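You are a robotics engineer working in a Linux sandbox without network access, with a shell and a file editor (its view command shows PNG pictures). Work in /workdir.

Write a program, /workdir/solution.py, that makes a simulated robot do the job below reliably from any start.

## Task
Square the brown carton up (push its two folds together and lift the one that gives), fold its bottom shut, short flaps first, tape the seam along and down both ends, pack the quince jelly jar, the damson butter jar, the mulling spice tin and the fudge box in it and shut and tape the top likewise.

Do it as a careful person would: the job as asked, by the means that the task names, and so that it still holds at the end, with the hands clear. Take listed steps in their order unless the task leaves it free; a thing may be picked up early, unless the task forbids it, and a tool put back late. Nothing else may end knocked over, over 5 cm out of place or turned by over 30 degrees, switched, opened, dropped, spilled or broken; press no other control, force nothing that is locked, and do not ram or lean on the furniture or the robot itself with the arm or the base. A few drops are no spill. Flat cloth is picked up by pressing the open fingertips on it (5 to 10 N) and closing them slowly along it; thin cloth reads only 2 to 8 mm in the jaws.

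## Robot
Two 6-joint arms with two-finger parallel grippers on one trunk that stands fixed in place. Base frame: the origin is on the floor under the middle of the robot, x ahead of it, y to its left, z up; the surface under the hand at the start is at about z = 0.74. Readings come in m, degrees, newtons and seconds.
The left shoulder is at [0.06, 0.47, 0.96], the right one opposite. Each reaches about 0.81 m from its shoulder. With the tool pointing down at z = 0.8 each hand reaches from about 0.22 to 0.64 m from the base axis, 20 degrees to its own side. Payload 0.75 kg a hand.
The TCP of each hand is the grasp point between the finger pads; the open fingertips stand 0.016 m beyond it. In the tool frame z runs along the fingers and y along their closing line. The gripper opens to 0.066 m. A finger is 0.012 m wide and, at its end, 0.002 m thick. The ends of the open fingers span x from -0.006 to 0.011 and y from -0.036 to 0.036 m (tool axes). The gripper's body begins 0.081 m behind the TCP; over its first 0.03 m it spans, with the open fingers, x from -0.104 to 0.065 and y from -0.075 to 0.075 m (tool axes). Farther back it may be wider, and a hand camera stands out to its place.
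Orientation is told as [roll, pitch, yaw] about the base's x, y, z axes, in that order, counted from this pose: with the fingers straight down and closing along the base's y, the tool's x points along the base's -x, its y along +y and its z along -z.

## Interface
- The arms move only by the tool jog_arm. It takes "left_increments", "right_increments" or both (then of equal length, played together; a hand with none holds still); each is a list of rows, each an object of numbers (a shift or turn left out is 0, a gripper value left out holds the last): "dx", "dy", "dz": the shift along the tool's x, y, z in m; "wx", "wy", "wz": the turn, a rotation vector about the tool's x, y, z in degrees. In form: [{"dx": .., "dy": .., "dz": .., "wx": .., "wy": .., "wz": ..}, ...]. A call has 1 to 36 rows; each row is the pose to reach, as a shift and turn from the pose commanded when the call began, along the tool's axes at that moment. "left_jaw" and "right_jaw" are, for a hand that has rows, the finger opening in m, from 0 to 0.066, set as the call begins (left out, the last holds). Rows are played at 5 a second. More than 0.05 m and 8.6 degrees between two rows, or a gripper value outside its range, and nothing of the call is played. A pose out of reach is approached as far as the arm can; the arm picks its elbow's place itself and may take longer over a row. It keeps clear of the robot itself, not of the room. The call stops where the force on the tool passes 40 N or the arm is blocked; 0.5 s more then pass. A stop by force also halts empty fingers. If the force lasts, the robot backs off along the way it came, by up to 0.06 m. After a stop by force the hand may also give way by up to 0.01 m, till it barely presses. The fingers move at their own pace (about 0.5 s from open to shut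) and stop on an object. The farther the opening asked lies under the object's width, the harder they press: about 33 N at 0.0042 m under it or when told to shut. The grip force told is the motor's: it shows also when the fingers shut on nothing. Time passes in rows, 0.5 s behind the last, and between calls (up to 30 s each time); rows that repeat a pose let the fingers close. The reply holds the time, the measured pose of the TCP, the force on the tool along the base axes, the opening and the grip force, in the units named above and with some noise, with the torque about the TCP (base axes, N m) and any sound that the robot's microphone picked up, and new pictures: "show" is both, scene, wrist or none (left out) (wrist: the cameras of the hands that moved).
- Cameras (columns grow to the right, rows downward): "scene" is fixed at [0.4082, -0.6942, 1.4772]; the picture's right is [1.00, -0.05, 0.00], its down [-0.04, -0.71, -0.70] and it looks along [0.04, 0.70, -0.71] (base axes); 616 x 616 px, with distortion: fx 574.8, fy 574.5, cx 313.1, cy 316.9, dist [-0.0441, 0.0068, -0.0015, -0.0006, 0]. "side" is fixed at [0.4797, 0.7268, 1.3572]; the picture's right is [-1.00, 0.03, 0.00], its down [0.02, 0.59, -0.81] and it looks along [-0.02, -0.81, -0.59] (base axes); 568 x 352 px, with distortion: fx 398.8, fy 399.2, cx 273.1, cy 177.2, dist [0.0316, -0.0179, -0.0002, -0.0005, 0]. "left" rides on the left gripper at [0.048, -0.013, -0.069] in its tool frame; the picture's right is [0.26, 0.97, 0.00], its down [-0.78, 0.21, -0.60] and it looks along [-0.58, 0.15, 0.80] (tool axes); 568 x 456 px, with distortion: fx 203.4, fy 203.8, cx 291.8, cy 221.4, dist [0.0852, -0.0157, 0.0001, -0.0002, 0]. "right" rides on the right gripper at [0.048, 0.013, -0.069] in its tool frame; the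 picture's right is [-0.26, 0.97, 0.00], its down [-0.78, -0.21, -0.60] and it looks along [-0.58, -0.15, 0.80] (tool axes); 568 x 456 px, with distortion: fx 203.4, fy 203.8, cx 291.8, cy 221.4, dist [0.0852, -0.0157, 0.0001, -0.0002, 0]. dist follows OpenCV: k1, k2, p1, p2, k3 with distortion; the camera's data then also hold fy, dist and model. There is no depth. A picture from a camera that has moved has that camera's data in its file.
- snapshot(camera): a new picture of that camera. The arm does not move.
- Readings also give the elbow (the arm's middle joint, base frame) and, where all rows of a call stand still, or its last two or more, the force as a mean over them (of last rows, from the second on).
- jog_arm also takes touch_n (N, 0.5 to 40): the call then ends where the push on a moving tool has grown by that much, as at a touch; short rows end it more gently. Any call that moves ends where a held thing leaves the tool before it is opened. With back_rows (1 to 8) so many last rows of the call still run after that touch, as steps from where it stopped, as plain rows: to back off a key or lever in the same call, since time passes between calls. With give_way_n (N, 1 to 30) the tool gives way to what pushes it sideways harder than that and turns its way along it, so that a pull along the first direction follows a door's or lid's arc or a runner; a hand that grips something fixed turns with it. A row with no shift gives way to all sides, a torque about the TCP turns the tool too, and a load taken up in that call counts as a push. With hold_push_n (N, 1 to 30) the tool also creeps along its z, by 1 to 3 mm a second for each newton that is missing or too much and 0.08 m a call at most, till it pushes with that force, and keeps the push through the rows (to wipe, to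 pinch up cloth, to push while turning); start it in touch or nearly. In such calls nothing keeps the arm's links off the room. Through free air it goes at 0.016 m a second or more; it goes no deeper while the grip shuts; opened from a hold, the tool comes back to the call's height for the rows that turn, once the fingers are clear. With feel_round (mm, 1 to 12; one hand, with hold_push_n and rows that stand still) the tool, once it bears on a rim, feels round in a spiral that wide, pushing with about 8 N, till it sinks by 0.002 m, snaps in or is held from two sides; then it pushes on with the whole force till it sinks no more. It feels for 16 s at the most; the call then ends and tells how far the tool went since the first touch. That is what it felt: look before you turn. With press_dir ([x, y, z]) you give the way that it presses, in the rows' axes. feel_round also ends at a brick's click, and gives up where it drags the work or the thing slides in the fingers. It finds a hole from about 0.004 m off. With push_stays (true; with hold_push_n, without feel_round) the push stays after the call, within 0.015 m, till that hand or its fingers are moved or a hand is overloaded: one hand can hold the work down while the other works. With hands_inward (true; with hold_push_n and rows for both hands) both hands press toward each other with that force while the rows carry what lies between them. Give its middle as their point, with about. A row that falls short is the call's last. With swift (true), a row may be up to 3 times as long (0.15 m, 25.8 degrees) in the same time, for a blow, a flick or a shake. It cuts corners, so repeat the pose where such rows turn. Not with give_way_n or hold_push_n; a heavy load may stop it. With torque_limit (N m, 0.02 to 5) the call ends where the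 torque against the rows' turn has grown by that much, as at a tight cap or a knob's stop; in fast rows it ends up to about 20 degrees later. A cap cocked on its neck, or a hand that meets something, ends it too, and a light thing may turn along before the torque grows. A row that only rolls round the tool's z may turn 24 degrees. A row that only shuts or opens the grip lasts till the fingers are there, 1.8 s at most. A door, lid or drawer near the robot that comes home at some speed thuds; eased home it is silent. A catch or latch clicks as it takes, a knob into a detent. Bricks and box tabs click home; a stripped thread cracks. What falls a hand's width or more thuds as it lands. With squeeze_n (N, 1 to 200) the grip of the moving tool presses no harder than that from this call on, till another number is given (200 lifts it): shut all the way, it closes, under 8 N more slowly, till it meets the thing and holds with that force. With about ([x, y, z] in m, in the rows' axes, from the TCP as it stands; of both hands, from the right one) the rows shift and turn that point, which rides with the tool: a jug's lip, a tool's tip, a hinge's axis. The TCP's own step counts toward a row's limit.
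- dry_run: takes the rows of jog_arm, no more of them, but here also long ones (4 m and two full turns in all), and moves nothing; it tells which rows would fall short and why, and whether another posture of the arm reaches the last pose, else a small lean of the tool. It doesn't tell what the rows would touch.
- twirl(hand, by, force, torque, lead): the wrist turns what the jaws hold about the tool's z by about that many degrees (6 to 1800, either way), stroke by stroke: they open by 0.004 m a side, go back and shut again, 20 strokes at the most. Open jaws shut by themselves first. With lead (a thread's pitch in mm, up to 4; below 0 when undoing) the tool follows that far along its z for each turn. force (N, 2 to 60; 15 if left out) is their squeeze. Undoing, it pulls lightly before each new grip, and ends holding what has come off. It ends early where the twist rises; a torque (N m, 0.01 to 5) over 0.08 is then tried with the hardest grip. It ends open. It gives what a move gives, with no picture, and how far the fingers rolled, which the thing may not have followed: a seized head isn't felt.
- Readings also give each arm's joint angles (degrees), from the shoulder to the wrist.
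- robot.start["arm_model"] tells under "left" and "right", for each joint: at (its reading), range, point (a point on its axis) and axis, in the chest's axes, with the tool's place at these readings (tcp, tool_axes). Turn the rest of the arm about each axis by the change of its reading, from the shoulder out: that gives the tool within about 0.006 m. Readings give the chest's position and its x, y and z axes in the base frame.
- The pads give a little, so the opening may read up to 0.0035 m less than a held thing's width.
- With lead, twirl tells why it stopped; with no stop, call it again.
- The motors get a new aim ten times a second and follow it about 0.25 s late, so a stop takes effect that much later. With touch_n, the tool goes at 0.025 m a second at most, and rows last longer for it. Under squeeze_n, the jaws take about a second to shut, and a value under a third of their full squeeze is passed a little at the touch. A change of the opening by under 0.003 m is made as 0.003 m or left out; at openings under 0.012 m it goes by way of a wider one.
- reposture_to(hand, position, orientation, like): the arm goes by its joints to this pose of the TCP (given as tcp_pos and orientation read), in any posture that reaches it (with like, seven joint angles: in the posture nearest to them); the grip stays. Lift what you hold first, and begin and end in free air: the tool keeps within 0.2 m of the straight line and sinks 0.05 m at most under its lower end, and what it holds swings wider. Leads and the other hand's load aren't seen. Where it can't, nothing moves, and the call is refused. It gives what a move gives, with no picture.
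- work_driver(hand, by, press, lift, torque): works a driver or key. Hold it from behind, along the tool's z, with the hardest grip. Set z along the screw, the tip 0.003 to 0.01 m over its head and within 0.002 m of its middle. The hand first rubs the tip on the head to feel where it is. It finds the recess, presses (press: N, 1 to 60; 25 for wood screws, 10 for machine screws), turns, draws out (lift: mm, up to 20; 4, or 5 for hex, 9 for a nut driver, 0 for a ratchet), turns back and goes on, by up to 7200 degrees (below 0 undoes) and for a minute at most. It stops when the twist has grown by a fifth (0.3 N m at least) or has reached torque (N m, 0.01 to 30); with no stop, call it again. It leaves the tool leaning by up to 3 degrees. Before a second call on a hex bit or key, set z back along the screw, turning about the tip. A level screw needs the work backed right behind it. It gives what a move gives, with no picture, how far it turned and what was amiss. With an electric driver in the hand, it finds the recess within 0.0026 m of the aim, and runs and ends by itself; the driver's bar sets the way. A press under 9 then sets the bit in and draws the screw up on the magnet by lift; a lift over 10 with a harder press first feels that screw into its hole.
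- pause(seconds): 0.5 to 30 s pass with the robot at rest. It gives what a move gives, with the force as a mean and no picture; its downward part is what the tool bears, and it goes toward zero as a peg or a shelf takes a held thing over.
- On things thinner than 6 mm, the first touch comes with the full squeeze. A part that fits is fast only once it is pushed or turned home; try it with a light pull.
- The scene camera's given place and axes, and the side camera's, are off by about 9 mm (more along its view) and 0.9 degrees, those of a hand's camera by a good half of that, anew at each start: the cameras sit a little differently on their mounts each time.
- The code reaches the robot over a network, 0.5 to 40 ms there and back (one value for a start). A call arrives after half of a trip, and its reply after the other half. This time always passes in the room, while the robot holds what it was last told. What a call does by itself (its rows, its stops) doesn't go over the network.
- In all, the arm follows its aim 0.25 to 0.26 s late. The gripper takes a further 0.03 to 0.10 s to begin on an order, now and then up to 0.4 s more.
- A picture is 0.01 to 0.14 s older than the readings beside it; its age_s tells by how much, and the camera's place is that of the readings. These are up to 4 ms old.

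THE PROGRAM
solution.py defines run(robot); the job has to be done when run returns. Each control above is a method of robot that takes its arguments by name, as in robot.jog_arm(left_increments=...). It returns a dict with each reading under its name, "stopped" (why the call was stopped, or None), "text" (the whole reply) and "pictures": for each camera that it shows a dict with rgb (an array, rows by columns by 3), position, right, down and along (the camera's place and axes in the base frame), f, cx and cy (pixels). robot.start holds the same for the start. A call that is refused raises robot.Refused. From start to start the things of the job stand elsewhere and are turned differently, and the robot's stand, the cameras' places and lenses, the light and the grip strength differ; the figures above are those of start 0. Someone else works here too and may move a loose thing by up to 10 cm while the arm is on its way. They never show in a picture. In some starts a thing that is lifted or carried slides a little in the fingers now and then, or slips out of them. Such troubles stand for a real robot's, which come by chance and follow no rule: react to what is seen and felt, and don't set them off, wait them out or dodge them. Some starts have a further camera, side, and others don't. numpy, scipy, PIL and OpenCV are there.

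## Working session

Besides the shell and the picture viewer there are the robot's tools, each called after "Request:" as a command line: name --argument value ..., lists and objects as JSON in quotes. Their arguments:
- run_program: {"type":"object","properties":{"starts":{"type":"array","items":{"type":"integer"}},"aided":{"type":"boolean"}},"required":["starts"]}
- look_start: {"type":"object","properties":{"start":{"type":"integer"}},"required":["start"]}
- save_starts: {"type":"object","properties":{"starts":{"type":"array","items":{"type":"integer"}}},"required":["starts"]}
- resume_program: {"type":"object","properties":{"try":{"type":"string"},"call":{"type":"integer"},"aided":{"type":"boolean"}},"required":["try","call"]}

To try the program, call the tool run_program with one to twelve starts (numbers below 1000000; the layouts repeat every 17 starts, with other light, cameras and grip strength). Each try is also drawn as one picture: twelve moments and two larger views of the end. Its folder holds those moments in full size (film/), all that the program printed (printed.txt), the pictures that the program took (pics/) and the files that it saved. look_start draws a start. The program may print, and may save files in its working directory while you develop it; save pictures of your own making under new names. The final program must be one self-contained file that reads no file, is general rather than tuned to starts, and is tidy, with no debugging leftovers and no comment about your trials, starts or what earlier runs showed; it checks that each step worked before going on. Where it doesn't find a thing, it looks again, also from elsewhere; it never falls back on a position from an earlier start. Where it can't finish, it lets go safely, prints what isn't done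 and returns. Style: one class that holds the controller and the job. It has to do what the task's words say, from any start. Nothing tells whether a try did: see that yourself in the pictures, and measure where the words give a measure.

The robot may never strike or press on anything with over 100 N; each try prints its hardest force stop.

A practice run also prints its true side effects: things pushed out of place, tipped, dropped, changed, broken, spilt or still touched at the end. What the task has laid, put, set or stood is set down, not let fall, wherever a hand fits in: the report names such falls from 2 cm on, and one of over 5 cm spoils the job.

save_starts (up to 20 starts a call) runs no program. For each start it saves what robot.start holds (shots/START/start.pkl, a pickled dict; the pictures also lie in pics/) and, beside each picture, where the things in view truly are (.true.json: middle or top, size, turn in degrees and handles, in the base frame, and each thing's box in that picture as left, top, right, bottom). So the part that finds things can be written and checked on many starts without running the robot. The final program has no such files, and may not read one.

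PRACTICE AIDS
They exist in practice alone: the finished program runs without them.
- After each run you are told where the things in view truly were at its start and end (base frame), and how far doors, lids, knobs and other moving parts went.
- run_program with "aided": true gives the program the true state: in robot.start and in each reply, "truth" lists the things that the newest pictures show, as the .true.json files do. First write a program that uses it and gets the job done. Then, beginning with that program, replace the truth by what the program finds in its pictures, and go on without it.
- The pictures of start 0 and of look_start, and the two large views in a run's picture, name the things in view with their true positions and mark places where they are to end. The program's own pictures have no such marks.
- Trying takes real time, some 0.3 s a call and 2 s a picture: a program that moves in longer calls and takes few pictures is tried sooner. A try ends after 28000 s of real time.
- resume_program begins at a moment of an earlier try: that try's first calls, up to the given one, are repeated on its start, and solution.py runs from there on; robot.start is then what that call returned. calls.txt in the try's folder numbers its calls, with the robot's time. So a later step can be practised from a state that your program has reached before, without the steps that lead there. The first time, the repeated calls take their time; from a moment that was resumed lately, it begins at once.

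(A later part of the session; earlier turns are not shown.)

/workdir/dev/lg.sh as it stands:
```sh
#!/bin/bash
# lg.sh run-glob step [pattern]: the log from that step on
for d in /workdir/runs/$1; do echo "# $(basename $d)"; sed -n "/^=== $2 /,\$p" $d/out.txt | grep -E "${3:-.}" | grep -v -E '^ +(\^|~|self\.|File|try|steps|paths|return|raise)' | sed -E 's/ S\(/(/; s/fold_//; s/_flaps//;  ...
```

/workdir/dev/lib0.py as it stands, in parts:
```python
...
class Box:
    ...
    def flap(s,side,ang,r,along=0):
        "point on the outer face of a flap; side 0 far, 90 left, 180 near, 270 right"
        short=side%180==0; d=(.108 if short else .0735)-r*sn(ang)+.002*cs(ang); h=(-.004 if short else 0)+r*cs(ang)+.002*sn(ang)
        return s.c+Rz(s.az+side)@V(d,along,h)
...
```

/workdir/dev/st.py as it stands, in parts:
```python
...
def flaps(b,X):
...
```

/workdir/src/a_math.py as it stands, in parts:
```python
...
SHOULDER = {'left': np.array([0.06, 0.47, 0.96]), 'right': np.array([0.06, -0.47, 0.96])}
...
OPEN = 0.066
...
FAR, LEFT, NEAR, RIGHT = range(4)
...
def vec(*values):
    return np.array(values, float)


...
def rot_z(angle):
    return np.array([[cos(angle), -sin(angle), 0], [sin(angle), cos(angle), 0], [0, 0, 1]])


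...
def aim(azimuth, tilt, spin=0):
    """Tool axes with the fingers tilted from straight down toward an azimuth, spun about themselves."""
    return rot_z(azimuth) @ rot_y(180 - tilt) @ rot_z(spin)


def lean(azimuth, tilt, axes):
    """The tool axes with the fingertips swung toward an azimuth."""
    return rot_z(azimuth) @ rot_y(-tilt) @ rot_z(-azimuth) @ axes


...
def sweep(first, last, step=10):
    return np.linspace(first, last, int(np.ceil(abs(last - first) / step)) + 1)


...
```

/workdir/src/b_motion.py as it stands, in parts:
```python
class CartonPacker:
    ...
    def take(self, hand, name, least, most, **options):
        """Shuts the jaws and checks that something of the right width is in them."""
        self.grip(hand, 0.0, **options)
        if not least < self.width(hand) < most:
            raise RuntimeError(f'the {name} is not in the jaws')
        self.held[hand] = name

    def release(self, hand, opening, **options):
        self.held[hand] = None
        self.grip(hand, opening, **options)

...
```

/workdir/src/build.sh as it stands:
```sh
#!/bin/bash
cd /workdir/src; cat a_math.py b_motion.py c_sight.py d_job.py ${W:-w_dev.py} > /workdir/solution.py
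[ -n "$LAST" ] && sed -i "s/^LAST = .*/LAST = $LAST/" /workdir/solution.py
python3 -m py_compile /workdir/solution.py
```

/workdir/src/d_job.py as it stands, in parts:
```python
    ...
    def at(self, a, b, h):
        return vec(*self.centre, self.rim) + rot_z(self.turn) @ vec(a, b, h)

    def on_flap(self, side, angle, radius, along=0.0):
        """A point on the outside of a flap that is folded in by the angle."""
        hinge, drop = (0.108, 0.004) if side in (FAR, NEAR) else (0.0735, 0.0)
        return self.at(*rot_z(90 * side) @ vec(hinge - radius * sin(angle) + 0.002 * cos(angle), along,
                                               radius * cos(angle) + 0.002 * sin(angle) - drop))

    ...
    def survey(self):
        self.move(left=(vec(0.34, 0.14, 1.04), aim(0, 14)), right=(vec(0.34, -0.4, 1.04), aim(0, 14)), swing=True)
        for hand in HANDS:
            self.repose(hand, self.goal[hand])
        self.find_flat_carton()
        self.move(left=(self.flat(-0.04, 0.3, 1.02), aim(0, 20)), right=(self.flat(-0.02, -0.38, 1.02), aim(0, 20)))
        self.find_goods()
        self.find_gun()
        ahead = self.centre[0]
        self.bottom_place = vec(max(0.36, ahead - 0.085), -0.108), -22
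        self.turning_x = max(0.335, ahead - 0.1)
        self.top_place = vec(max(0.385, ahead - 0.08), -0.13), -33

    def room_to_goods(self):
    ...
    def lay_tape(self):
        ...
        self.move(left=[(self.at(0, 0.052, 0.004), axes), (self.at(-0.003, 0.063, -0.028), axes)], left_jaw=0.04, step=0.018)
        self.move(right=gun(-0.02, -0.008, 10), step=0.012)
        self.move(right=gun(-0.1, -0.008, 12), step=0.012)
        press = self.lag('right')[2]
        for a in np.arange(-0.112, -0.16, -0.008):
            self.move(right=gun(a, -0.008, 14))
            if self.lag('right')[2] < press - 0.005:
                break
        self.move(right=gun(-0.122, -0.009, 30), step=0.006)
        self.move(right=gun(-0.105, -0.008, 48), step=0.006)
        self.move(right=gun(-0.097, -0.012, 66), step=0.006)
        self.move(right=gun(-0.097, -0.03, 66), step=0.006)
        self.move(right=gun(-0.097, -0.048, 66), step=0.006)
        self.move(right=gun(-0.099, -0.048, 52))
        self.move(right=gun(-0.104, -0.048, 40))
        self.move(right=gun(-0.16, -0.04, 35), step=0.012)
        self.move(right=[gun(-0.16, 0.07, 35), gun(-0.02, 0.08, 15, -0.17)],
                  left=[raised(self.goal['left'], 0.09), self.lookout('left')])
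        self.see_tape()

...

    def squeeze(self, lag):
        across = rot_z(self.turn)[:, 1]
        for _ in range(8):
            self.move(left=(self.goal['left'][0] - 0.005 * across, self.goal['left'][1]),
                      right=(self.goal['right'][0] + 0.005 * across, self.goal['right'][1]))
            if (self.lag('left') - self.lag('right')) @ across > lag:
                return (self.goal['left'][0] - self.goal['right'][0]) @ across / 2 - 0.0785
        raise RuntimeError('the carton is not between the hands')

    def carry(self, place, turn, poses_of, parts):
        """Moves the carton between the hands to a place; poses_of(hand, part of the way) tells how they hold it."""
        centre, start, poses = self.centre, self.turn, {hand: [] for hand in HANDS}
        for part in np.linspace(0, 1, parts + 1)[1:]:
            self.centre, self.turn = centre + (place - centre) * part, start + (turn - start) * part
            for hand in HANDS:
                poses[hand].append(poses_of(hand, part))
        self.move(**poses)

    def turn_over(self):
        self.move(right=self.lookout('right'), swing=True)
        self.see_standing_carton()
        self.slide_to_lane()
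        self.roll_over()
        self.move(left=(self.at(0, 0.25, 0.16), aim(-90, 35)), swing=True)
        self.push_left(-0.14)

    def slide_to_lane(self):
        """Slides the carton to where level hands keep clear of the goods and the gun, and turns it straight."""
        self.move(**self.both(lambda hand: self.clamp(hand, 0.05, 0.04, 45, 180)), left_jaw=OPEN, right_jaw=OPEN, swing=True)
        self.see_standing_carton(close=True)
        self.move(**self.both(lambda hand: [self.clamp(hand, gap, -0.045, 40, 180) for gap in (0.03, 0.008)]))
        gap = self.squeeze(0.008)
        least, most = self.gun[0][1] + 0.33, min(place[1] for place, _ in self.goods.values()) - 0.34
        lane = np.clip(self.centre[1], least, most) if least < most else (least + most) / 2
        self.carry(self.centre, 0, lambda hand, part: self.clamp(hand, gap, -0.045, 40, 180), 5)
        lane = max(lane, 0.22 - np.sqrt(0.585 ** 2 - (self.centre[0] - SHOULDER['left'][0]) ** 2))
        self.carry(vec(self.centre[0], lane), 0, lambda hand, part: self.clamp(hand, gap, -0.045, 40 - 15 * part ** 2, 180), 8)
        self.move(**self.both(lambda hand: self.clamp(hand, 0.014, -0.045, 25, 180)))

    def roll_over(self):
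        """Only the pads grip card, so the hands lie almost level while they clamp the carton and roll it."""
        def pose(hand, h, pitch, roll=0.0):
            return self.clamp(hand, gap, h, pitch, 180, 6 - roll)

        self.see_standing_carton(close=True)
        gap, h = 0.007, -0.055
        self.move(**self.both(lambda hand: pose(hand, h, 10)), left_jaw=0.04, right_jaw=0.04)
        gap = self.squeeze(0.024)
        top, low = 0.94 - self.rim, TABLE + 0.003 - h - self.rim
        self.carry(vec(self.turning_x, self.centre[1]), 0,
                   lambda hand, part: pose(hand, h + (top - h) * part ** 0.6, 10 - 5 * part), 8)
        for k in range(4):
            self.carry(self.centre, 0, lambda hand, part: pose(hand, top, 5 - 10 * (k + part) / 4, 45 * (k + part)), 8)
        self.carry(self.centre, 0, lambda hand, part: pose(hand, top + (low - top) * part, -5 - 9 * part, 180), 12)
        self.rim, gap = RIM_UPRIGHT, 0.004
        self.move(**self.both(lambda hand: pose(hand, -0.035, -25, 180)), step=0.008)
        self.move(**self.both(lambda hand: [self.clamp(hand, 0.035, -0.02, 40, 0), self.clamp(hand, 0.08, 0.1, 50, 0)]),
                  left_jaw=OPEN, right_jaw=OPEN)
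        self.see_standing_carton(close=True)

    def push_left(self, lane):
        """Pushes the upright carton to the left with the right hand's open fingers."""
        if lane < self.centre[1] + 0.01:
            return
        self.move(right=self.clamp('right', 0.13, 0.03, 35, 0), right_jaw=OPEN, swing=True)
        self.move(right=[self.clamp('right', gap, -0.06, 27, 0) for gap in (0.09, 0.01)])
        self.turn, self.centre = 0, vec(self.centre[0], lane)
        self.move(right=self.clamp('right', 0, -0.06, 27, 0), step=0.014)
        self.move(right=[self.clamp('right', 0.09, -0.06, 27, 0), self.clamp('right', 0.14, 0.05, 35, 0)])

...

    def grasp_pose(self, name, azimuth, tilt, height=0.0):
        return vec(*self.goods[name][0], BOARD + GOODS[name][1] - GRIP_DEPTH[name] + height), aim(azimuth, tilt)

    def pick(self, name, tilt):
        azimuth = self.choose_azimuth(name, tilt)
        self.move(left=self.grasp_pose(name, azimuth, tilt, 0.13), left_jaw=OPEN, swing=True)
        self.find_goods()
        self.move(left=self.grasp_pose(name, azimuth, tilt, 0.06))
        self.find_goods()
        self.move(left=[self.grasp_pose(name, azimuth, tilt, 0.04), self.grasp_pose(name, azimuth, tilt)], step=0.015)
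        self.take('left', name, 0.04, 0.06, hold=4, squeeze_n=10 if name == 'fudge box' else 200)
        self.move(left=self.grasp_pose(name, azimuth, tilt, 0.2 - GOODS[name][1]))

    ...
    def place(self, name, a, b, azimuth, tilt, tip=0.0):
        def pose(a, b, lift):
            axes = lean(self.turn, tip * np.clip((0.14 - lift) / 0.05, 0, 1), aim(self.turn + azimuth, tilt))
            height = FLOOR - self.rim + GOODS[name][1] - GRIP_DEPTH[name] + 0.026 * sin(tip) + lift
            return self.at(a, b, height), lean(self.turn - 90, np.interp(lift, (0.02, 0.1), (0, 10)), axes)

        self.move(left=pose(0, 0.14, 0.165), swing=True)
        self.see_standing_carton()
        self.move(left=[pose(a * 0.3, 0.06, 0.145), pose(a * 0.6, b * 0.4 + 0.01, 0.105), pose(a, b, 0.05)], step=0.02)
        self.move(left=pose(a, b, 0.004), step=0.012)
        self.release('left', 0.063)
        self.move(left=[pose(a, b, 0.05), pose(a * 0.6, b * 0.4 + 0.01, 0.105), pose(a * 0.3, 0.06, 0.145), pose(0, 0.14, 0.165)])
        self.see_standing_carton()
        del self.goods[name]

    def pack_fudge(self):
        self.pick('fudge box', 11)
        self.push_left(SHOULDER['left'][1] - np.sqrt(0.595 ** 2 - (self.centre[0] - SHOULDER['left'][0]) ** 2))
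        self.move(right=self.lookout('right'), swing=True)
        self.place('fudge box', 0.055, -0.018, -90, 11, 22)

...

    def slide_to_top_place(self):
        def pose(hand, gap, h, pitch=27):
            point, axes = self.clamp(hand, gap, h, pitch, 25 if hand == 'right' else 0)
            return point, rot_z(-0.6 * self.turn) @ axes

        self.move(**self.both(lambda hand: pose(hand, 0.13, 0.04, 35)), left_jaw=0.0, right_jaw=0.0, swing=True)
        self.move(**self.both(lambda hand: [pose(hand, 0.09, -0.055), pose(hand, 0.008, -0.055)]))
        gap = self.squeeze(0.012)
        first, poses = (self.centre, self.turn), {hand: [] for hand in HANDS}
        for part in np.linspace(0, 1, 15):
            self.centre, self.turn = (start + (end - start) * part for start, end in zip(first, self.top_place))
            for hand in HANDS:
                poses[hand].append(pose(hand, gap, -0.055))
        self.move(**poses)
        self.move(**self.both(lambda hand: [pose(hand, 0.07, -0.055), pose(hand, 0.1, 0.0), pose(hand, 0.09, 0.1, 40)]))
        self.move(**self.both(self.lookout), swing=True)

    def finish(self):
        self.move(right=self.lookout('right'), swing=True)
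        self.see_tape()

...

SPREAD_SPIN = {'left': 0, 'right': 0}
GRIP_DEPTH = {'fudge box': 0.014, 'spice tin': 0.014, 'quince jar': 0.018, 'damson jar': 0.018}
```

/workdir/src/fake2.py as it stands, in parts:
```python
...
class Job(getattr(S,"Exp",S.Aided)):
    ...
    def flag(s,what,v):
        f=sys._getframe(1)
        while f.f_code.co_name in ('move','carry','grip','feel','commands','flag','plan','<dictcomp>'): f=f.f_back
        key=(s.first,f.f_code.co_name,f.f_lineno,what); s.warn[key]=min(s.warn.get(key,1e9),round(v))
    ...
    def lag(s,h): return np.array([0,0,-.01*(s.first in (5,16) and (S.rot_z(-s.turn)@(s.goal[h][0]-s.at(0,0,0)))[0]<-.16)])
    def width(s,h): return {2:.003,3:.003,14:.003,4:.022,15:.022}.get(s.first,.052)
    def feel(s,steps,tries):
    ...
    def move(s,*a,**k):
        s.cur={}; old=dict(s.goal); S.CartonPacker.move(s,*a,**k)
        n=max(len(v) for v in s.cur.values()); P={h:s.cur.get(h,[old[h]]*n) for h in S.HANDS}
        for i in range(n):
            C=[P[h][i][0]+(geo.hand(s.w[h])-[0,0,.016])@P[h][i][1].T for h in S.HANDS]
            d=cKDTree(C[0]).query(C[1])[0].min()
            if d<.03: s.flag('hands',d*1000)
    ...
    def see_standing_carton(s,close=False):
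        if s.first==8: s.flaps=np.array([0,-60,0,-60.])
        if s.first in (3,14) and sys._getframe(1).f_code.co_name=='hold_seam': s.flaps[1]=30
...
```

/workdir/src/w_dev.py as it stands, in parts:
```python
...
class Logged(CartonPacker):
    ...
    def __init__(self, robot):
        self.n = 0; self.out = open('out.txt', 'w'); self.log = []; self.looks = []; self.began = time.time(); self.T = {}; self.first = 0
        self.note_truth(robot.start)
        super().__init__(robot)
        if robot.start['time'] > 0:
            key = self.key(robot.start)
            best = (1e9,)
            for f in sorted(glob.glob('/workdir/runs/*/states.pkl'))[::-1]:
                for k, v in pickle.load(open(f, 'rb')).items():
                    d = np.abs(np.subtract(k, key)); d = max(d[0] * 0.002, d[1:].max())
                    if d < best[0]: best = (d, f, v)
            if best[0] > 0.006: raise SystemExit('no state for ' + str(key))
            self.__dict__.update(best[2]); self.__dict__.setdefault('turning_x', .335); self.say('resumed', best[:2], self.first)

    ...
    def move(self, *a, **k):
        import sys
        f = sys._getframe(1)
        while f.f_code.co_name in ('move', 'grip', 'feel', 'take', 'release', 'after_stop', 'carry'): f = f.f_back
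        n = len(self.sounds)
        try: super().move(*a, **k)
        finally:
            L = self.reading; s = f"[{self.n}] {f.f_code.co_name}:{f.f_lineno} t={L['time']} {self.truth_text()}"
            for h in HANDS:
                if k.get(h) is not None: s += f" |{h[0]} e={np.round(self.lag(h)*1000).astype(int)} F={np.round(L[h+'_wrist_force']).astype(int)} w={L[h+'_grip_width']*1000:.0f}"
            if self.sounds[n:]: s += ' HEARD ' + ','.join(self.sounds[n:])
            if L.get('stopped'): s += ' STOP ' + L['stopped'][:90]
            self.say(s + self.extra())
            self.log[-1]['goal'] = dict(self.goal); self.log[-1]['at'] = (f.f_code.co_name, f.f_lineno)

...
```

View /tmp/m.png

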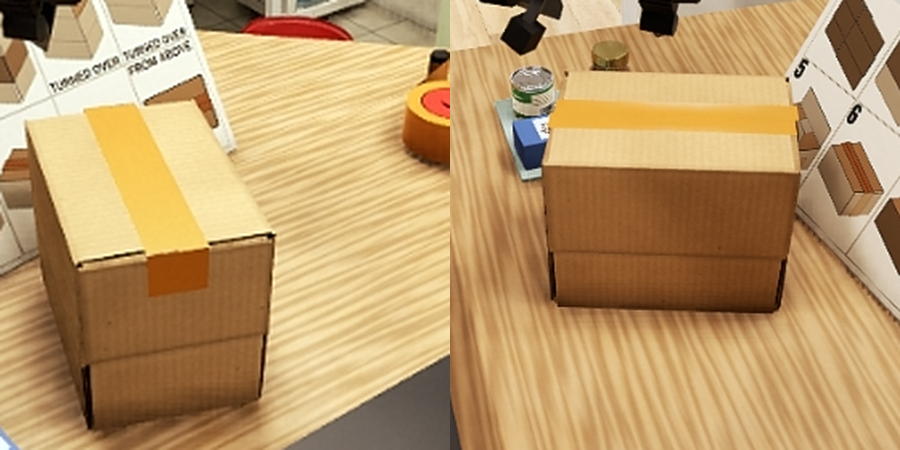

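```bash
cd /workdir/src; python3 - <<'E'
s=open('d_job.py').read()
a=s.index("    def squeeze(self, lag):"); b=s.index("    def carry(self")
s=s[:a]+'''    def squeeze(self, lag):
        """Steps the hands toward each other till they are held off by the lag; gives their goals' gap to the walls."""
        across = rot_z(self.turn)[:, 1]
        for _ in range(10):
            self.move(left=(self.goal['left'][0] - 0.004 * across, self.goal['left'][1]),
                      right=(self.goal['right'][0] + 0.004 * across, self.goal['right'][1]))
            held_off = (self.lag('left') - self.lag('right')) @ across
            if held_off > lag or (held_off > lag / 2 and -across @ self.reading['right_wrist_force'] > 11):
                return (self.goal['left'][0] - self.goal['right'][0]) @ across / 2 - 0.0785
        raise RuntimeError('the carton is not between the hands')

'''+s[b:]
s=s.replace("gap = self.squeeze(0.024)","gap = self.squeeze(0.016)").replace("gap = self.squeeze(0.008)","gap = self.squeeze(0.006)")
a=s.index("        self.move(right=gun(-0.122, -0.009, 30)"); b=s.index("        self.move(right=gun(-0.16, -0.04, 35)")
s=s[:a]+'''        self.move(right=[gun(-0.122, -0.009, 30), gun(-0.106, -0.008, 48), gun(-0.101, -0.012, 66), gun(-0.101, -0.06, 68)],
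                  step=0.006)
        self.move(right=gun(-0.103, -0.06, 52))
        self.move(right=gun(-0.112, -0.06, 42))
'''+s[b:]
open('d_job.py','w').write(s)
E
LAST=12 bash build.sh; DA=.075 python3 fake2.py 16 2>&1 | head -1
```

```text
16 ok 349; 
```

Request:
resume_program --try "053_start16" --call 182 --aided true

```text
start 16: the program ran to its end; ended at 360 s after 135 calls; force stops 0; side effects: gift carton back top is still touched; picture: runs/054_start16/film.png
truly, at the start (base frame, m): brown carton middle [0.37, -0.19, 0.742], turned -90.0 degrees; quince jelly jar middle [0.45, 0.175, 0.784], turned -84.0 degrees; brown carton inside top [0.325, -0.19, 0.818], turned -90.0 degrees; damson butter jar middle [0.45, 0.085, 0.784], turned -84.0 degrees; mulling spice tin middle [0.35, 0.175, 0.773], turned -98.0 degrees; fudge box middle [0.35, 0.085, 0.766], turned -87.0 degrees; preserves board middle [0.4, 0.13, 0.744], turned -90.0 degrees; brown carton left bottom flap middle [0.285, -0.155, 0.748], turned to 0.0 degrees (shut 90.0, open 0.0); brown carton left wall middle [0.37, -0.155, 0.748], turned to 2.0 degrees (shut 90.0, open 0.0); brown carton front bottom flap middle [0.281, -0.19, 0.742], turned to 0.0 degrees (shut 90.0, open 0.0); brown carton left top flap middle [0.455, -0.155, 0.748], turned to 0.0 degrees (shut 90.0, open 0.0); brown carton back bottom flap middle [0.281, -0.34, 0.751], turned to 0.0 degrees (shut 90.0, open 0.0); brown carton back wall middle [0.37, -0.34, 0.751], turned to 178.0 degrees (shut 90.0, open 0.0); brown carton front top flap middle [0.459, -0.19, 0.742], turned to 0.0 degrees (shut 90.0, open 0.0); brown carton right bottom flap middle [0.285, -0.375, 0.744], turned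 to -0.0 degrees (shut 90.0, open 0.0); brown carton right wall middle [0.37, -0.375, 0.744], turned to 2.0 degrees (shut 90.0, open 0.0)
truly, at the end (base frame, m): brown carton middle [0.351, -0.118, 0.803], turned 177.0 degrees; quince jelly jar middle [0.353, -0.007, 0.782], turned -134.0 degrees; brown carton inside top [0.356, -0.044, 0.753], turned 177.0 degrees; damson butter jar middle [0.454, 0.089, 0.786], turned -85.0 degrees; mulling spice tin middle [0.347, -0.076, 0.776], turned -151.0 degrees; fudge box middle [0.416, -0.061, 0.771], turned 177.0 degrees; brown carton back top flap middle [0.359, 0.076, 0.833], turned to -100.6 degrees (shut 90.0, open 0.0); brown carton back wall middle [0.356, 0.036, 0.792], turned to 91.6 degrees (shut 90.0, open 0.0); brown carton left top flap middle [0.466, -0.042, 0.882], turned to -0.0 degrees (shut 90.0, open 0.0); preserves board middle [0.4, 0.13, 0.744], turned -90.0 degrees; brown carton left wall middle [0.465, -0.048, 0.797], turned to 88.4 degrees (shut 90.0, open 0.0); brown carton left bottom flap middle [0.427, -0.05, 0.751], turned to 89.8 degrees (shut 90.0, open 0.0); brown carton back bottom flap middle [0.354, -0.006, 0.744], turned to 90.1 degrees (shut 90.0, open 0.0); brown carton front bottom flap middle [0.353, -0.083, 0.75], turned to 89.9 degrees (shut 90.0, open 0.0); brown carton front top flap middle [0.35, -0.144, 0.877], turned to -55.3 degrees (shut 90.0, open 0.0); brown carton right bottom flap middle [0.28, -0.039, 0.751], turned to 89.8 degrees (shut 90.0, open 0.0)
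truly, parts that move: brown carton left bottom flap turns from 90 (shut) to 0 (open) degrees: 0 at the start, 0 to 90 on the way, 89.8 at the end; brown carton left wall turns from 90 (shut) to 0 (open) degrees: 2 at the start, 2 to 88.4 on the way, 88.4 at the end; brown carton front bottom flap turns from 90 (shut) to 0 (open) degrees: 0 at the start, 0 to 89.9 on the way, 89.9 at the end; brown carton left top flap turns from 90 (shut) to 0 (open) degrees: 0 at the start, 0 to 0 on the way, -0 at the end; brown carton back bottom flap turns from 90 (shut) to 0 (open) degrees: 0 at the start, 0 to 90.3 on the way, 90.1 at the end; brown carton back wall turns from 90 (shut) to 0 (open) degrees: 178 at the start, 91.6 to 178 on the way, 91.6 at the end; brown carton front top flap turns from 90 (shut) to 0 (open) degrees: 0 at the start, -111.8 to 4.5 on the way, -55.3 at the end; brown carton right bottom flap turns from 90 (shut) to 0 (open) degrees: -0 at the start, -0 to 90 on the way, 89.8 at the end
```

```bash
cd /workdir; W=210 dev/lg.sh "054*" 7 | sed -E 's/ sk.//' | awk 'NR>12'
```

```text
 see(430,-233,866) A0 t90 F90 L90 N90 R90 
[204] roll_over:720(430,-233,866) A0 t90 F90 L90 N90 R90 |l e=[-1 -1 1] F=[-12 13 6] w=40 |r e=[0 0 0] F=[-10 2 5] w=40
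[205] squeeze:676(429,-233,866) A0 t90 F90 L90 N90 R90 |l e=[1 0 2] F=[-12 16 6] w=40 |r e=[1 -1 1] F=[-1 -1 4] w=40
[206] squeeze:676(430,-231,866) A1 t90 F90 L90 N90 R90 |l e=[2 1 2] F=[-14 19 7] w=40 |r e=[3 -3 1] F=[5 -6 2] w=40
[207] squeeze:676(434,-232,866) A0 t90 F90 L90 N90 R90 |l e=[8 5 2] F=[-16 27 8] w=40 |r e=[5 -7 1] F=[5 -10 1] w=40
[208] squeeze:676(436,-233,866) A-1 t90 F90 L90 N90 R90 |l e=[12 8 2] F=[-17 30 8] w=40 |r e=[7 -12 0] F=[7 -16 1] w=40
[209] roll_over:723(347,-232,944) A-1 t94 F90 L90 N90 R90 |l e=[14 9 -9] F=[9 2 -8] w=40 |r e=[11 -10 -1] F=[12 -18 -9] w=41
[210] roll_over:726(349,-233,943) A0 t94 F90 L90 R90 |l e=[15 8 -4] F=[1 15 4] w=40 |r e=[11 -11 0] F=[4 -18 4] w=41
[211] roll_over:726(351,-232,938) A88 t9280 F90 R1 |l e=[17 9 -2] F=[-8 26 5] w=40 |r e=[5 -9 -1] F=[-10 -14 4] w=40
[212] roll_over:726(356,-233,931) A-8 t86 L1 N90 R1 |l e=[18 9 2] F=[-1 21 -1] w=41 |r e=[8 -10 -7] F=[0 -20 -15] w=41
[213] roll_over:726(360,-233,937) A-10 t871 F0 L1 R1 |l e=[18 10 -5] F=[8 13 -6] w=41 |r e=[12 -13 -1] F=[14 -25 -9] w=41
[214] roll_over:727(354,-236,797) A-3 t912 F0 L1 R1 |l e=[3 8 -12] F=[-13 32 9] w=41 |r e=[16 -13 0] F=[-1 -18 6] w=41
[215] roll_over:729(351,-232,793) A0 t901 F0 L1 R1 |l e=[3 2 -8] F=[8 -11 -11] w=40 |r e=[3 -1 -1] F=[6 -2 -11] w=40
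[216] roll_over:730(351,-232,793) A0 t901 F0 L1 R1 |l e=[0 -1 -4] F=[0 -1 -8] w=66 |r e=[1 -1 -1] F=[0 2 -8] w=66
 see(351,-232,793) A0 t901 F0 L1 N0 R1 
[221] turn_over:697(351,-232,793) A0 t901 F0 L1 N0 R1 |l e=[2 -3 -5] F=[11 -14 0] w=66
[222] push_left:738(351,-232,793) A0 t901 F0 L1 N0 R1 |r e=[2 -1 1] F=[-9 5 2] w=66
[223] push_left:739(351,-232,793) A0 t901 F0 L1 N0 R1 |r e=[2 -1 -2] F=[8 -3 -10] w=66
[224] push_left:741(350,-136,793) A0 t902 F0 L1 N0 R1 |r e=[4 0 1] F=[-7 -3 4] w=66
[225] push_left:742(350,-136,793) A0 t902 F0 L1 N0 R1 |r e=[3 0 -1] F=[-2 1 -9] w=66
=== 8 spread the top flaps call=225 W=221
 see(350,-136,793) A0 t902 F0 L1 N0 R1 
[230] spread:755(350,-136,793) A0 t902 F0 L1 N0 R1 |l e=[2 2 2] F=[-11 16 -3] w=66 |r e=[0 -1 -1] F=[1 -1 -6] w=66
[231] spread:756(348,-134,793) A2 t901 F0 L-102 N0 R-112 |l e=[0 -2 9] F=[-11 16 7] w=66 |r e=[3 0 3] F=[1 -2 10] w=66
[232] spread:757(348,-132,793) A2 t901 F0 L-51 N0 R-56 |l e=[-1 0 -5] F=[0 -1 -6] w=66 |r e=[0 -1 -3] F=[0 1 -8] w=66
[233] spread:758(348,-132,793) A2 t901 F0 L-51 N0 R-56 |l e=[1 0 -2] F=[5 -14 3] w=66 |r e=[1 0 -2] F=[7 3 6] w=66
 see(348,-132,793) A2 t901 F0 L-51 N0 R-56 
=== 9 pack the fudge box call=237 W=258
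[238] pick:766(348,-132,793) A2 t901 F0 L-51 N0 R-56 |l e=[0 -1 0] F=[-8 12 -2] w=66
[241] pick:768(348,-132,793) A2 t901 F0 L-51 N0 R-56 |l e=[2 -1 3] F=[0 -3 5] w=66
[244] pick:770(348,-132,793) A2 t901 L-51 N0 R-56 |l e=[2 -1 2] F=[1 -2 4] w=66
[245] pick:771(348,-132,793) A2 t901 L-51 N0 R-56 |l e=[1 -1 -1] F=[2 -3 6] w=50
[246] pick:772(348,-132,793) A2 t901 F0 L-51 N0 R-56 |l e=[0 2 -6] F=[1 0 -9] w=50 fud[349 89 924]t0
[247] push_left:738(348,-132,793) A2 t901 F0 L-51 N0 R-56 |r e=[0 -2 0] F=[-11 3 2] w=66 fud[349 88 926]t0
[248] push_left:739(348,-132,793) A2 t901 F0 L-51 N0 R-56 |r e=[2 -1 -1] F=[-7 -2 6] w=66 fud[349 88 927]t0
[249] push_left:741(346,-48,793) A1 t901 F0 L-51 R-56 |r e=[1 -1 -2] F=[-6 -5 7] w=66 fud[349 87 928]t0
[250] push_left:742(346,-48,793) A0 t902 F0 L-51 N0 R-56 |r e=[1 0 -3] F=[-1 1 -8] w=66 fud[349 87 929]t0
[251] pack_fudge:805(346,-48,793) A0 t902 F0 L-51 N0 R-56 |r e=[2 -2 -1] F=[7 7 5] w=66 fud[349 87 930]t0
[252] place:793(346,-48,793) A0 t902 F0 L-51 N0 R-56 |l e=[0 0 -6] F=[11 -12 -1] w=50 fud[349 90 938]t12
 see(346,-48,793) A0 t902 F0 L-51 N0 R-56 
[257] place:795(346,-48,793) A0 t902 F0 L-51 N0 R-56 |l e=[1 1 -1] F=[-9 20 -1] w=50 fud[404 -62 825]t22
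[258] place:796(346,-48,793) A0 t902 F0 L-51 R-56 |l e=[1 1 1] F=[-10 20 1] w=50 fud[404 -61 781]t21
[259] place:797(346,-48,792) A0 t902 F0 L-50 R-56 |l e=[2 -2 3] F=[2 -6 2] w=63
[260] place:798(346,-48,792) A0 t902 F0 L-50 N0 R-56 |l e=[1 -2 -3] F=[10 -12 0] w=63
 see(346,-48,792) A0 t902 F0 L-50 N0 R-56 fud[62 -14 17]t0
=== 10 pack the tin call=264 W=400
[265] pick:766(346,-48,792) A0 t902 F0 L-50 N0 R-56 |l e=[1 0 -2] F=[10 -11 0] w=66
[268] pick:768(346,-48,792) A0 t902 F0 L-50 N0 R-56 |l e=[1 0 0] F=[1 -1 5] w=66
[271] pick:770(346,-48,792) A0 t902 L-50 N0 R-56 |l e=[2 1 1] F=[1 -1 6] w=66
[272] pick:771(346,-48,792) A0 t902 L-50 N0 R-56 |l e=[2 1 0] F=[-2 2 6] w=51 spi[352 177 774]t3
[273] pick:772(346,-48,792) A0 t902 F0 L-50 N0 R-56 |l e=[0 1 -3] F=[2 0 -9] w=51 spi[350 176 921]t4
[274] place:793(346,-48,792) A0 t902 F0 L-50 N0 R-56 |l e=[2 0 -2] F=[-10 9 -3] w=51 spi[348 91 940]t12
 see(346,-48,792) A0 t902 F0 L-50 N0 R-56 fud[62 -14 17]t0
[279] place:795(346,-48,792) A0 t902 F0 L-50 N0 R-56 |l e=[1 1 1] F=[-13 20 -2] w=51 spi[342 -82 828]t6
[280] place:796(346,-48,792) A0 t902 F0 N0 R-56 |l e=[1 0 1] F=[-11 20 1] w=51 spi[342 -83 782]t4
[281] place:797(346,-48,792) A0 t902 F0 N0 R-56 |l e=[2 -2 1] F=[5 -7 2] w=63
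[282] place:798(346,-48,792) A0 t902 F0 L-50 N0 R-56 |l e=[1 1 -2] F=[9 -11 -1] w=63
 see(346,-48,792) A0 t902 F0 L-50 N0 R-56 fud[62 -14 17]t0 spi[-7 -37 20]t0
=== 11 pack the quince jar call=286 W=478
[287] pick:766(346,-48,792) A0 t902 F0 L-50 N0 R-56 |l e=[0 -1 1] F=[-14 10 -3] w=66
[290] pick:768(346,-48,792) A0 t902 F0 L-50 N0 R-56 |l e=[1 1 1] F=[2 -2 5] w=66
[293] pick:770(346,-48,792) A0 t902 F0 L-50 N0 R-56 |l e=[3 0 2] F=[3 0 5] w=66
[294] pick:771(346,-48,792) A0 t902 F0 L-50 N0 R-56 |l e=[1 0 0] F=[3 -1 6] w=44
[295] pick:772(346,-48,792) A0 t902 F0 L-50 N0 R-56 |l e=[1 1 -7] F=[0 -1 -10] w=44 qui[450 177 905]t2
[296] place:793(346,-48,792) A0 t902 F0 L-50 N0 R-56 |l e=[1 1 -5] F=[13 -14 -1] w=44 qui[346 91 945]t11
 see(346,-48,792) A0 t902 F0 L-50 N0 R-56 fud[62 -14 17]t0 spi[-7 -37 20]t0
[301] place:795(346,-48,792) A0 t902 F0 L-50 N0 R-56 |l e=[1 1 0] F=[1 0 2] w=44 qui[341 -15 835]t5
[302] place:796(346,-48,792) A0 t902 F0 L-50 N0 |l e=[1 2 0] F=[-9 16 1] w=44 qui[341 -13 789]t2
[303] place:797(346,-48,793) A0 t902 F0 L-50 N0 |l e=[3 -1 2] F=[-9 16 1] w=64
[304] place:798(346,-48,793) A0 t902 F0 L-50 N0 R-55 |l e=[2 -2 -3] F=[10 -14 1] w=64
 see(346,-48,793) A0 t902 F0 L-50 N0 R-55 fud[62 -14 17]t0 spi[-7 -36 21]t0 qui[-5 33 32]t0
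=== 12 pack the damson jar call=308 W=559
[309] pick:766(346,-48,793) A0 t902 F0 L-50 N0 R-55 |l e=[0 -1 0] F=[-14 13 -3] w=64
[312] pick:768(346,-48,793) A0 t902 F0 L-61 N0 R-55 |l e=[1 0 3] F=[1 0 7] w=64
[315] pick:770(348,-51,793) A-1 t902 F0 L-106 N0 R-55 |l e=[7 -5 31] F=[-4 5 30] w=66
[316] pick:771(354,-41,803) A-3 t941 F0 L-101 R-55 |l e=[-4 -20 33] F=[-13 3 28] w=0 fud[416 -61 771]t4 spi[347 -76 776]t4 qui[353 -7 782]t4 dam[454 89 786]t8
=== FAILED Traceback (most recent call last):
RuntimeError: the damson jar is not in the jaws
```

View /workdir/runs/054_start16/film.png

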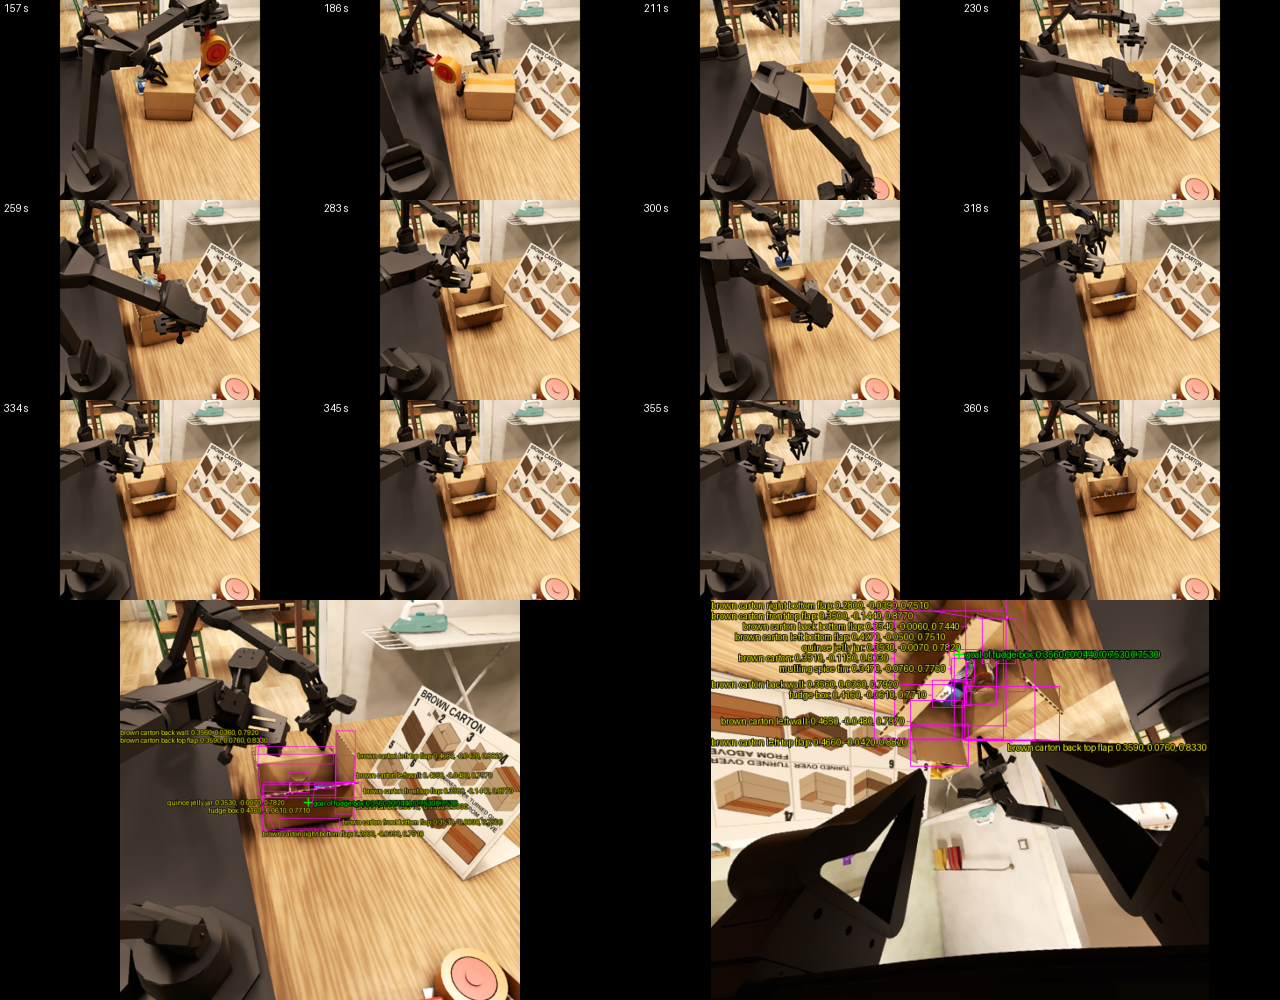

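```bash
cd /workdir/src; python3 - <<'E'
s=open('d_job.py').read()
a=s.index("    def push_left(self, lane):"); b=s.index("    def grasp_pose(self")
s=s[:a]+'''    def handle(self, angle, radius=0.036):
        """The right hand's pose on the middle of the right flap, which is folded in by the angle."""
        return self.on_flap(RIGHT, angle, radius), aim(self.turn + 90, -angle, HANDLE_SPIN)

    def take_handle(self):
        self.move(right=self.handle(self.flaps[RIGHT], 0.135), right_jaw=0.05, swing=True)
        self.see_standing_carton(close=True)
        self.move(right=[self.handle(self.flaps[RIGHT], radius) for radius in (0.1, 0.036)], step=0.02)
        self.take('right', 'right flap', 0.001, 0.008)

    def drag(self, place, turn, angle):
        """Slides the carton to a place by its right flap, which ends folded in by the angle."""
        first, last = np.r_[self.centre, self.turn, self.flaps[RIGHT]], np.r_[place, turn, angle]
        if np.all(np.abs(last - first) < (0.008, 0.008, 4, 15)):
            return
        poses = []
        for state in np.linspace(first, last, 9)[1:]:
            self.centre, self.turn, self.flaps[RIGHT] = state[:2], state[2], state[3]
            poses.append(self.handle(state[3]))
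        self.move(right=poses, step=0.014)

    def spread_flaps(self):
        """Bends both long flaps outward to make room for the left hand; the right hand keeps hold of its flap."""
        def inside(angle, height=0.0):
            axes = lean(self.turn - 90, np.interp(angle, (0, 60), (24, 4)), aim(self.turn, 0))
            return self.on_flap(LEFT, -angle, 0.052) + vec(0, 0, height) + 0.033 * axes[:, 1], axes

        self.take_handle()
        self.drag(vec(self.packing_place[0], np.clip(self.nearest_goods() - 0.25, -0.135, self.packing_place[1])), 0, -65)
        self.move(left=inside(-15, 0.06), left_jaw=OPEN, swing=True)
        self.see_standing_carton(close=True)
        self.move(left=[inside(-15, 0.06), inside(-15)] + [inside(angle) for angle in sweep(0, 112, 8)])
        self.move(left=[inside(80), inside(50, 0.02), inside(40, 0.09)])

    def nearest_goods(self):
        return min(place[1] for place, _ in self.goods.values())

'''+s[b:]
s=s.replace("min(place[1] for place, _ in self.goods.values()) - 0.34","self.nearest_goods() - 0.34")
s=s.replace("        self.push_left(-0.14)\n","")
s=s.replace("        self.move(left=self.grasp_pose(name, azimuth, tilt, 0.13), left_jaw=OPEN, swing=True)\n","        self.drag(vec(self.packing_place[0], min(self.packing_place[1], self.goods[name][0][1] - 0.25)), 0, -65)\n        self.move(left=self.grasp_pose(name, azimuth, tilt, 0.13), left_jaw=OPEN, swing=True)\n")
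s=s.replace("self.take('left', name, 0.04, 0.06,","self.take('left', name, 0.036, 0.06,")
s=s.replace("        self.move(left=pose(0, 0.14, 0.165), swing=True)\n","        self.drag(self.packing_place, 0, -65)\n        self.move(left=pose(0, 0.14, 0.165), swing=True)\n")
a=s.index("        self.push_left(SHOULDER"); b=s.index("        self.place('fudge box'")
s=s[:a]+s[b:]
a=s.index("    def slide_to_top_place(self):"); b=s.index("    def finish(self):")
s=s[:a]+'''    def slide_to_top_place(self):
        """Sets both long flaps upright again and drags the carton to where its top can be taped."""
        axes = aim(self.turn - 90, 62)

        def push(angle):
            return self.on_flap(LEFT, angle, 0.062), axes

        start = self.flaps[LEFT]
        self.move(left=(self.at(0, 0.2, 0.1), axes), left_jaw=OPEN, swing=True)
        self.move(left=[(self.at(0, 0.185, 0.012), axes)] + [push(angle) for angle in sweep(start - 10, 45)])
        self.move(left=[push(10), (self.at(0, 0.15, 0.12), axes)])
        self.move(left=(self.at(-0.05, 0.25, 0.2), aim(-60, 35)), swing=True)
        self.drag(self.centre + vec(0, -0.04), 0, -10)
        self.drag(*self.top_place, 0)
        self.move(right=[self.handle(angle) for angle in (15, 28, 10)])
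        self.release('right', 0.04)
        self.move(right=self.handle(0, 0.14))

'''+s[b:]
s=s.replace("        self.turning_x = max(0.335, ahead - 0.1)\n","""        self.turning_x = max(0.335, ahead - 0.1)
        self.packing_place = vec(self.turning_x + 0.01, 0.47 - np.sqrt(0.595 ** 2 - (self.turning_x - 0.05) ** 2))
""")
s=s.replace("SPREAD_SPIN = {'left': 0, 'right': 0}\n","HANDLE_SPIN = 90\n")
open('d_job.py','w').write(s)
s=open('w_dev.py').read()
s=s.replace("self.__dict__.setdefault('turning_x', .335);","self.__dict__.setdefault('packing_place', vec(.345, -.052));")
s=s.replace("'after_stop', 'carry')","'after_stop', 'carry', 'drag')")
open('w_dev.py','w').write(s)
f=open('fake2.py').read()
f=f.replace("if s.first==8: s.flaps=np.array([0,-60,0,-60.])","if s.first==7: s.flaps[:]=0\n        if s.first==9: s.flaps[1]=-52\n        if s.first==14 and sys._getframe(1).f_code.co_name=='shut_flaps': s.flaps[:]=0")
f=f.replace("{2:.003,3:.003,14:.003,","{2:.003,3:.003,8:.003,14:.003,").replace("'move','carry',","'move','carry','drag',")
open('fake2.py','w').write(f)
E
for sp in 90 -90; do sed -i "s/^HANDLE_SPIN = .*/HANDLE_SPIN = $sp/" d_job.py; bash build.sh; python3 fake2.py 2>&1 | grep -vE "^([0-7]) [a-z_]+ [0-9]+ [lrh]" | cut -c1-200; done
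```

```text
0 ok 492; 1 ok 467; 2 ok 505; 3 ok 497; 4 ok 481; 5 ok 483; 6 ok 458; 7 ok 460; 8 ok 494; 9 ok 489; 10 ok 499; 11 ok 458; 12 ok 500; 13 ok 500; 14 ok 493; 15 ok 453; 16 ok 510; 
9 pick 781 left platform : 6:9
9 place 808 hands : 17 layouts, worst (0, 19)
9 release 290 hands : 17 layouts, worst (0, 19)
9 take 283 left platform : 6:9
10 pick 781 left leaflet : 15:6
10 pick 781 left quince jar : 7 layouts, worst (11, 8)
10 pick 783 left leaflet : 15:14
10 take 283 left leaflet : 15:6
10 take 283 left quince jar : 7 layouts, worst (11, 8)
14 fold_right_flap 553 right fast joint : 17 layouts, worst (1, -56)
14 fold_right_flap 556 right limit q6 : 17 layouts, worst (1, 4)
14 fold_right_flap 557 right limit q6 : 17 layouts, worst (1, 4)
14 fold_short_flaps 519 left fast joint : 17 layouts, worst (0, -16)
14 fold_short_flaps 523 hands : 17 layouts, worst (0, 14)
14 fold_short_flaps 525 hands : 17 layouts, worst (0, 28)
14 hold_seam 568 left platform : 17 layouts, worst (0, 3)
14 hold_seam 569 left platform : 17 layouts, worst (0, 0)
14 hold_seam 573 hands : 17 layouts, worst (0, 28)
14 hold_seam 576 right fast joint : 17 layouts, worst (1, -19)
14 twist_left_flap 540 hands : 17 layouts, worst (0, 24)
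14 twist_left_flap 540 left platform : 17 layouts, worst (0, 0)
15 fetch_gun 629 right limit q6 : 6 layouts, worst (0, 3)
15 take 283 right limit q6 : 0:5 2:5 6:5 8:5 15:5
15 take_gun 606 right limit q6 : 0:5 2:5 6:5 8:5 15:5
15 take_gun 609 right limit q6 : 0:5 2:5 6:5 8:5 15:5
15 take_gun 610 right limit q6 : 0:5 2:5 6:5 8:5 15:5
15 take_gun 612 right limit q6 : 6 layouts, worst (0, 3)
15 take_gun 613 right limit q6 : 6 layouts, worst (0, 3)
15 take_gun 615 right limit q6 : 6 layouts, worst (0, 3)
16 lay_tape 653 right platform : 17 layouts, worst (0, 7)
16 lay_tape 658 left fast joint : 17 layouts, worst (0, -19)
17 put_gun_back 619 right limit q6 : 6 layouts, worst (0, 3)
17 put_gun_back 621 right limit q6 : 6 layouts, worst (0, 3)
17 put_gun_back 624 right limit q6 : 0:5 2:5 6:5 8:5 15:5
17 release 290 right limit q6 : 0:5 2:5 6:5 8:5 15:5
18 finish 849 right limit q6 : 0:5 2:5 6:5 8:5 15:5
0 FAIL step 8 right [ 0.375 -0.171  0.874] z[ 0.     0.537 -0.843] q=[  30.183   13.145  114.297   42.583   43.345 -179.165] [('spread_flaps', 762), ('drag', 753), ('plan', 230)]
1 FAIL step 8 right [ 0.34  -0.181  0.874] z[ 0.     0.537 -0.843] q=[ 31.691   7.742 122.308  44.578  40.646 179.422] [('spread_flaps', 762), ('drag', 753), ('plan', 230)]
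2 FAIL step 8 right [ 0.374 -0.244  0.877] z[ 0.     0.413 -0.911] q=[  23.52     7.689  118.207   30.544   48.128 -175.959] [('spread_flaps', 762), ('drag', 753), ('plan', 230)]
3 FAIL step 8 right [ 0.339 -0.232  0.876] z[ 0.     0.476 -0.879] q=[ 25.841   3.645 125.727  38.024  44.088 179.524] [('spread_flaps', 762), ('drag', 753), ('plan', 230)]
4 FAIL step 8 right [ 0.34  -0.181  0.874] z[ 0.     0.537 -0.843] q=[ 31.691   7.742 122.308  44.578  40.646 179.422] [('spread_flaps', 762), ('drag', 753), ('plan', 230)]
5 FAIL step 8 right [ 0.34  -0.191  0.874] z[ 0.     0.537 -0.843] q=[ 30.194   6.955 123.43   44.819  41.212 177.822] [('spread_flaps', 762), ('drag', 753), ('plan', 230)]
6 FAIL step 8 right [ 0.339 -0.208  0.876] z[ 0.     0.476 -0.879] q=[  29.693    5.417  123.323   37.544   42.754 -176.475] [('spread_flaps', 762), ('drag', 753), ('plan', 230)]
7 FAIL step 8 right [ 0.375 -0.163  0.874] z[ 0.     0.537 -0.843] q=[  31.199   13.734  113.393   42.337   43.032 -177.983] [('spread_flaps', 762), ('drag', 753), ('plan', 230)]
8 FAIL step 8 right [ 0.339 -0.239  0.876] z[ 0.     0.476 -0.879] q=[ 24.667   3.169 126.362  38.109  44.522 178.361] [('spread_flaps', 762), ('drag', 753), ('plan', 230)]
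9 FAIL step 8 right [ 0.339 -0.25   0.877] z[ 0.     0.413 -0.911] q=[  25.096    2.18   125.67    31.419   45.804 -175.856] [('spread_flaps', 762), ('drag', 753), ('plan', 230)]
10 FAIL step 8 right [ 0.338 -0.291  0.878] z[ 0.     0.347 -0.938] q=[  20.543   -0.457  127.373   25.661   48.648 -175.829] [('spread_flaps', 762), ('drag', 753), ('plan', 230)]
11 FAIL step 8 right [ 0.341 -0.149  0.873] z[ 0.     0.596 -0.803] q=[ 34.497  10.811 120.386  52.104  38.473 175.383] [('spread_flaps', 762), ('drag', 753), ('plan', 230)]
12 FAIL step 8 right [ 0.339 -0.254  0.877] z[ 0.     0.413 -0.911] q=[  24.418    1.908  126.023   31.486   46.014 -176.55 ] [('spread_flaps', 762), ('drag', 753), ('plan', 230)]
13 FAIL step 8 right [ 0.338 -0.297  0.878] z[ 0.     0.347 -0.938] q=[  19.417   -0.81   127.809   25.725   48.963 -176.954] [('spread_flaps', 762), ('drag', 753), ('plan', 230)]
14 FAIL step 8 right [ 0.375 -0.187  0.874] z[ 0.     0.537 -0.843] q=[ 28.012  11.984 116.062  43.001  44.069 178.419] [('spread_flaps', 762), ('drag', 753), ('plan', 230)]
15 FAIL step 8 right [ 0.34  -0.181  0.874] z[ 0.     0.537 -0.843] q=[ 31.691   7.742 122.308  44.578  40.646 179.422] [('spread_flaps', 762), ('drag', 753), ('plan', 230)]
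16 FAIL step 8 right [ 0.338 -0.305  0.878] z[ 0.     0.347 -0.938] q=[  17.891   -1.252  128.351   25.79    49.402 -178.461] [('spread_flaps', 762), ('drag', 753), ('plan', 230)]
```

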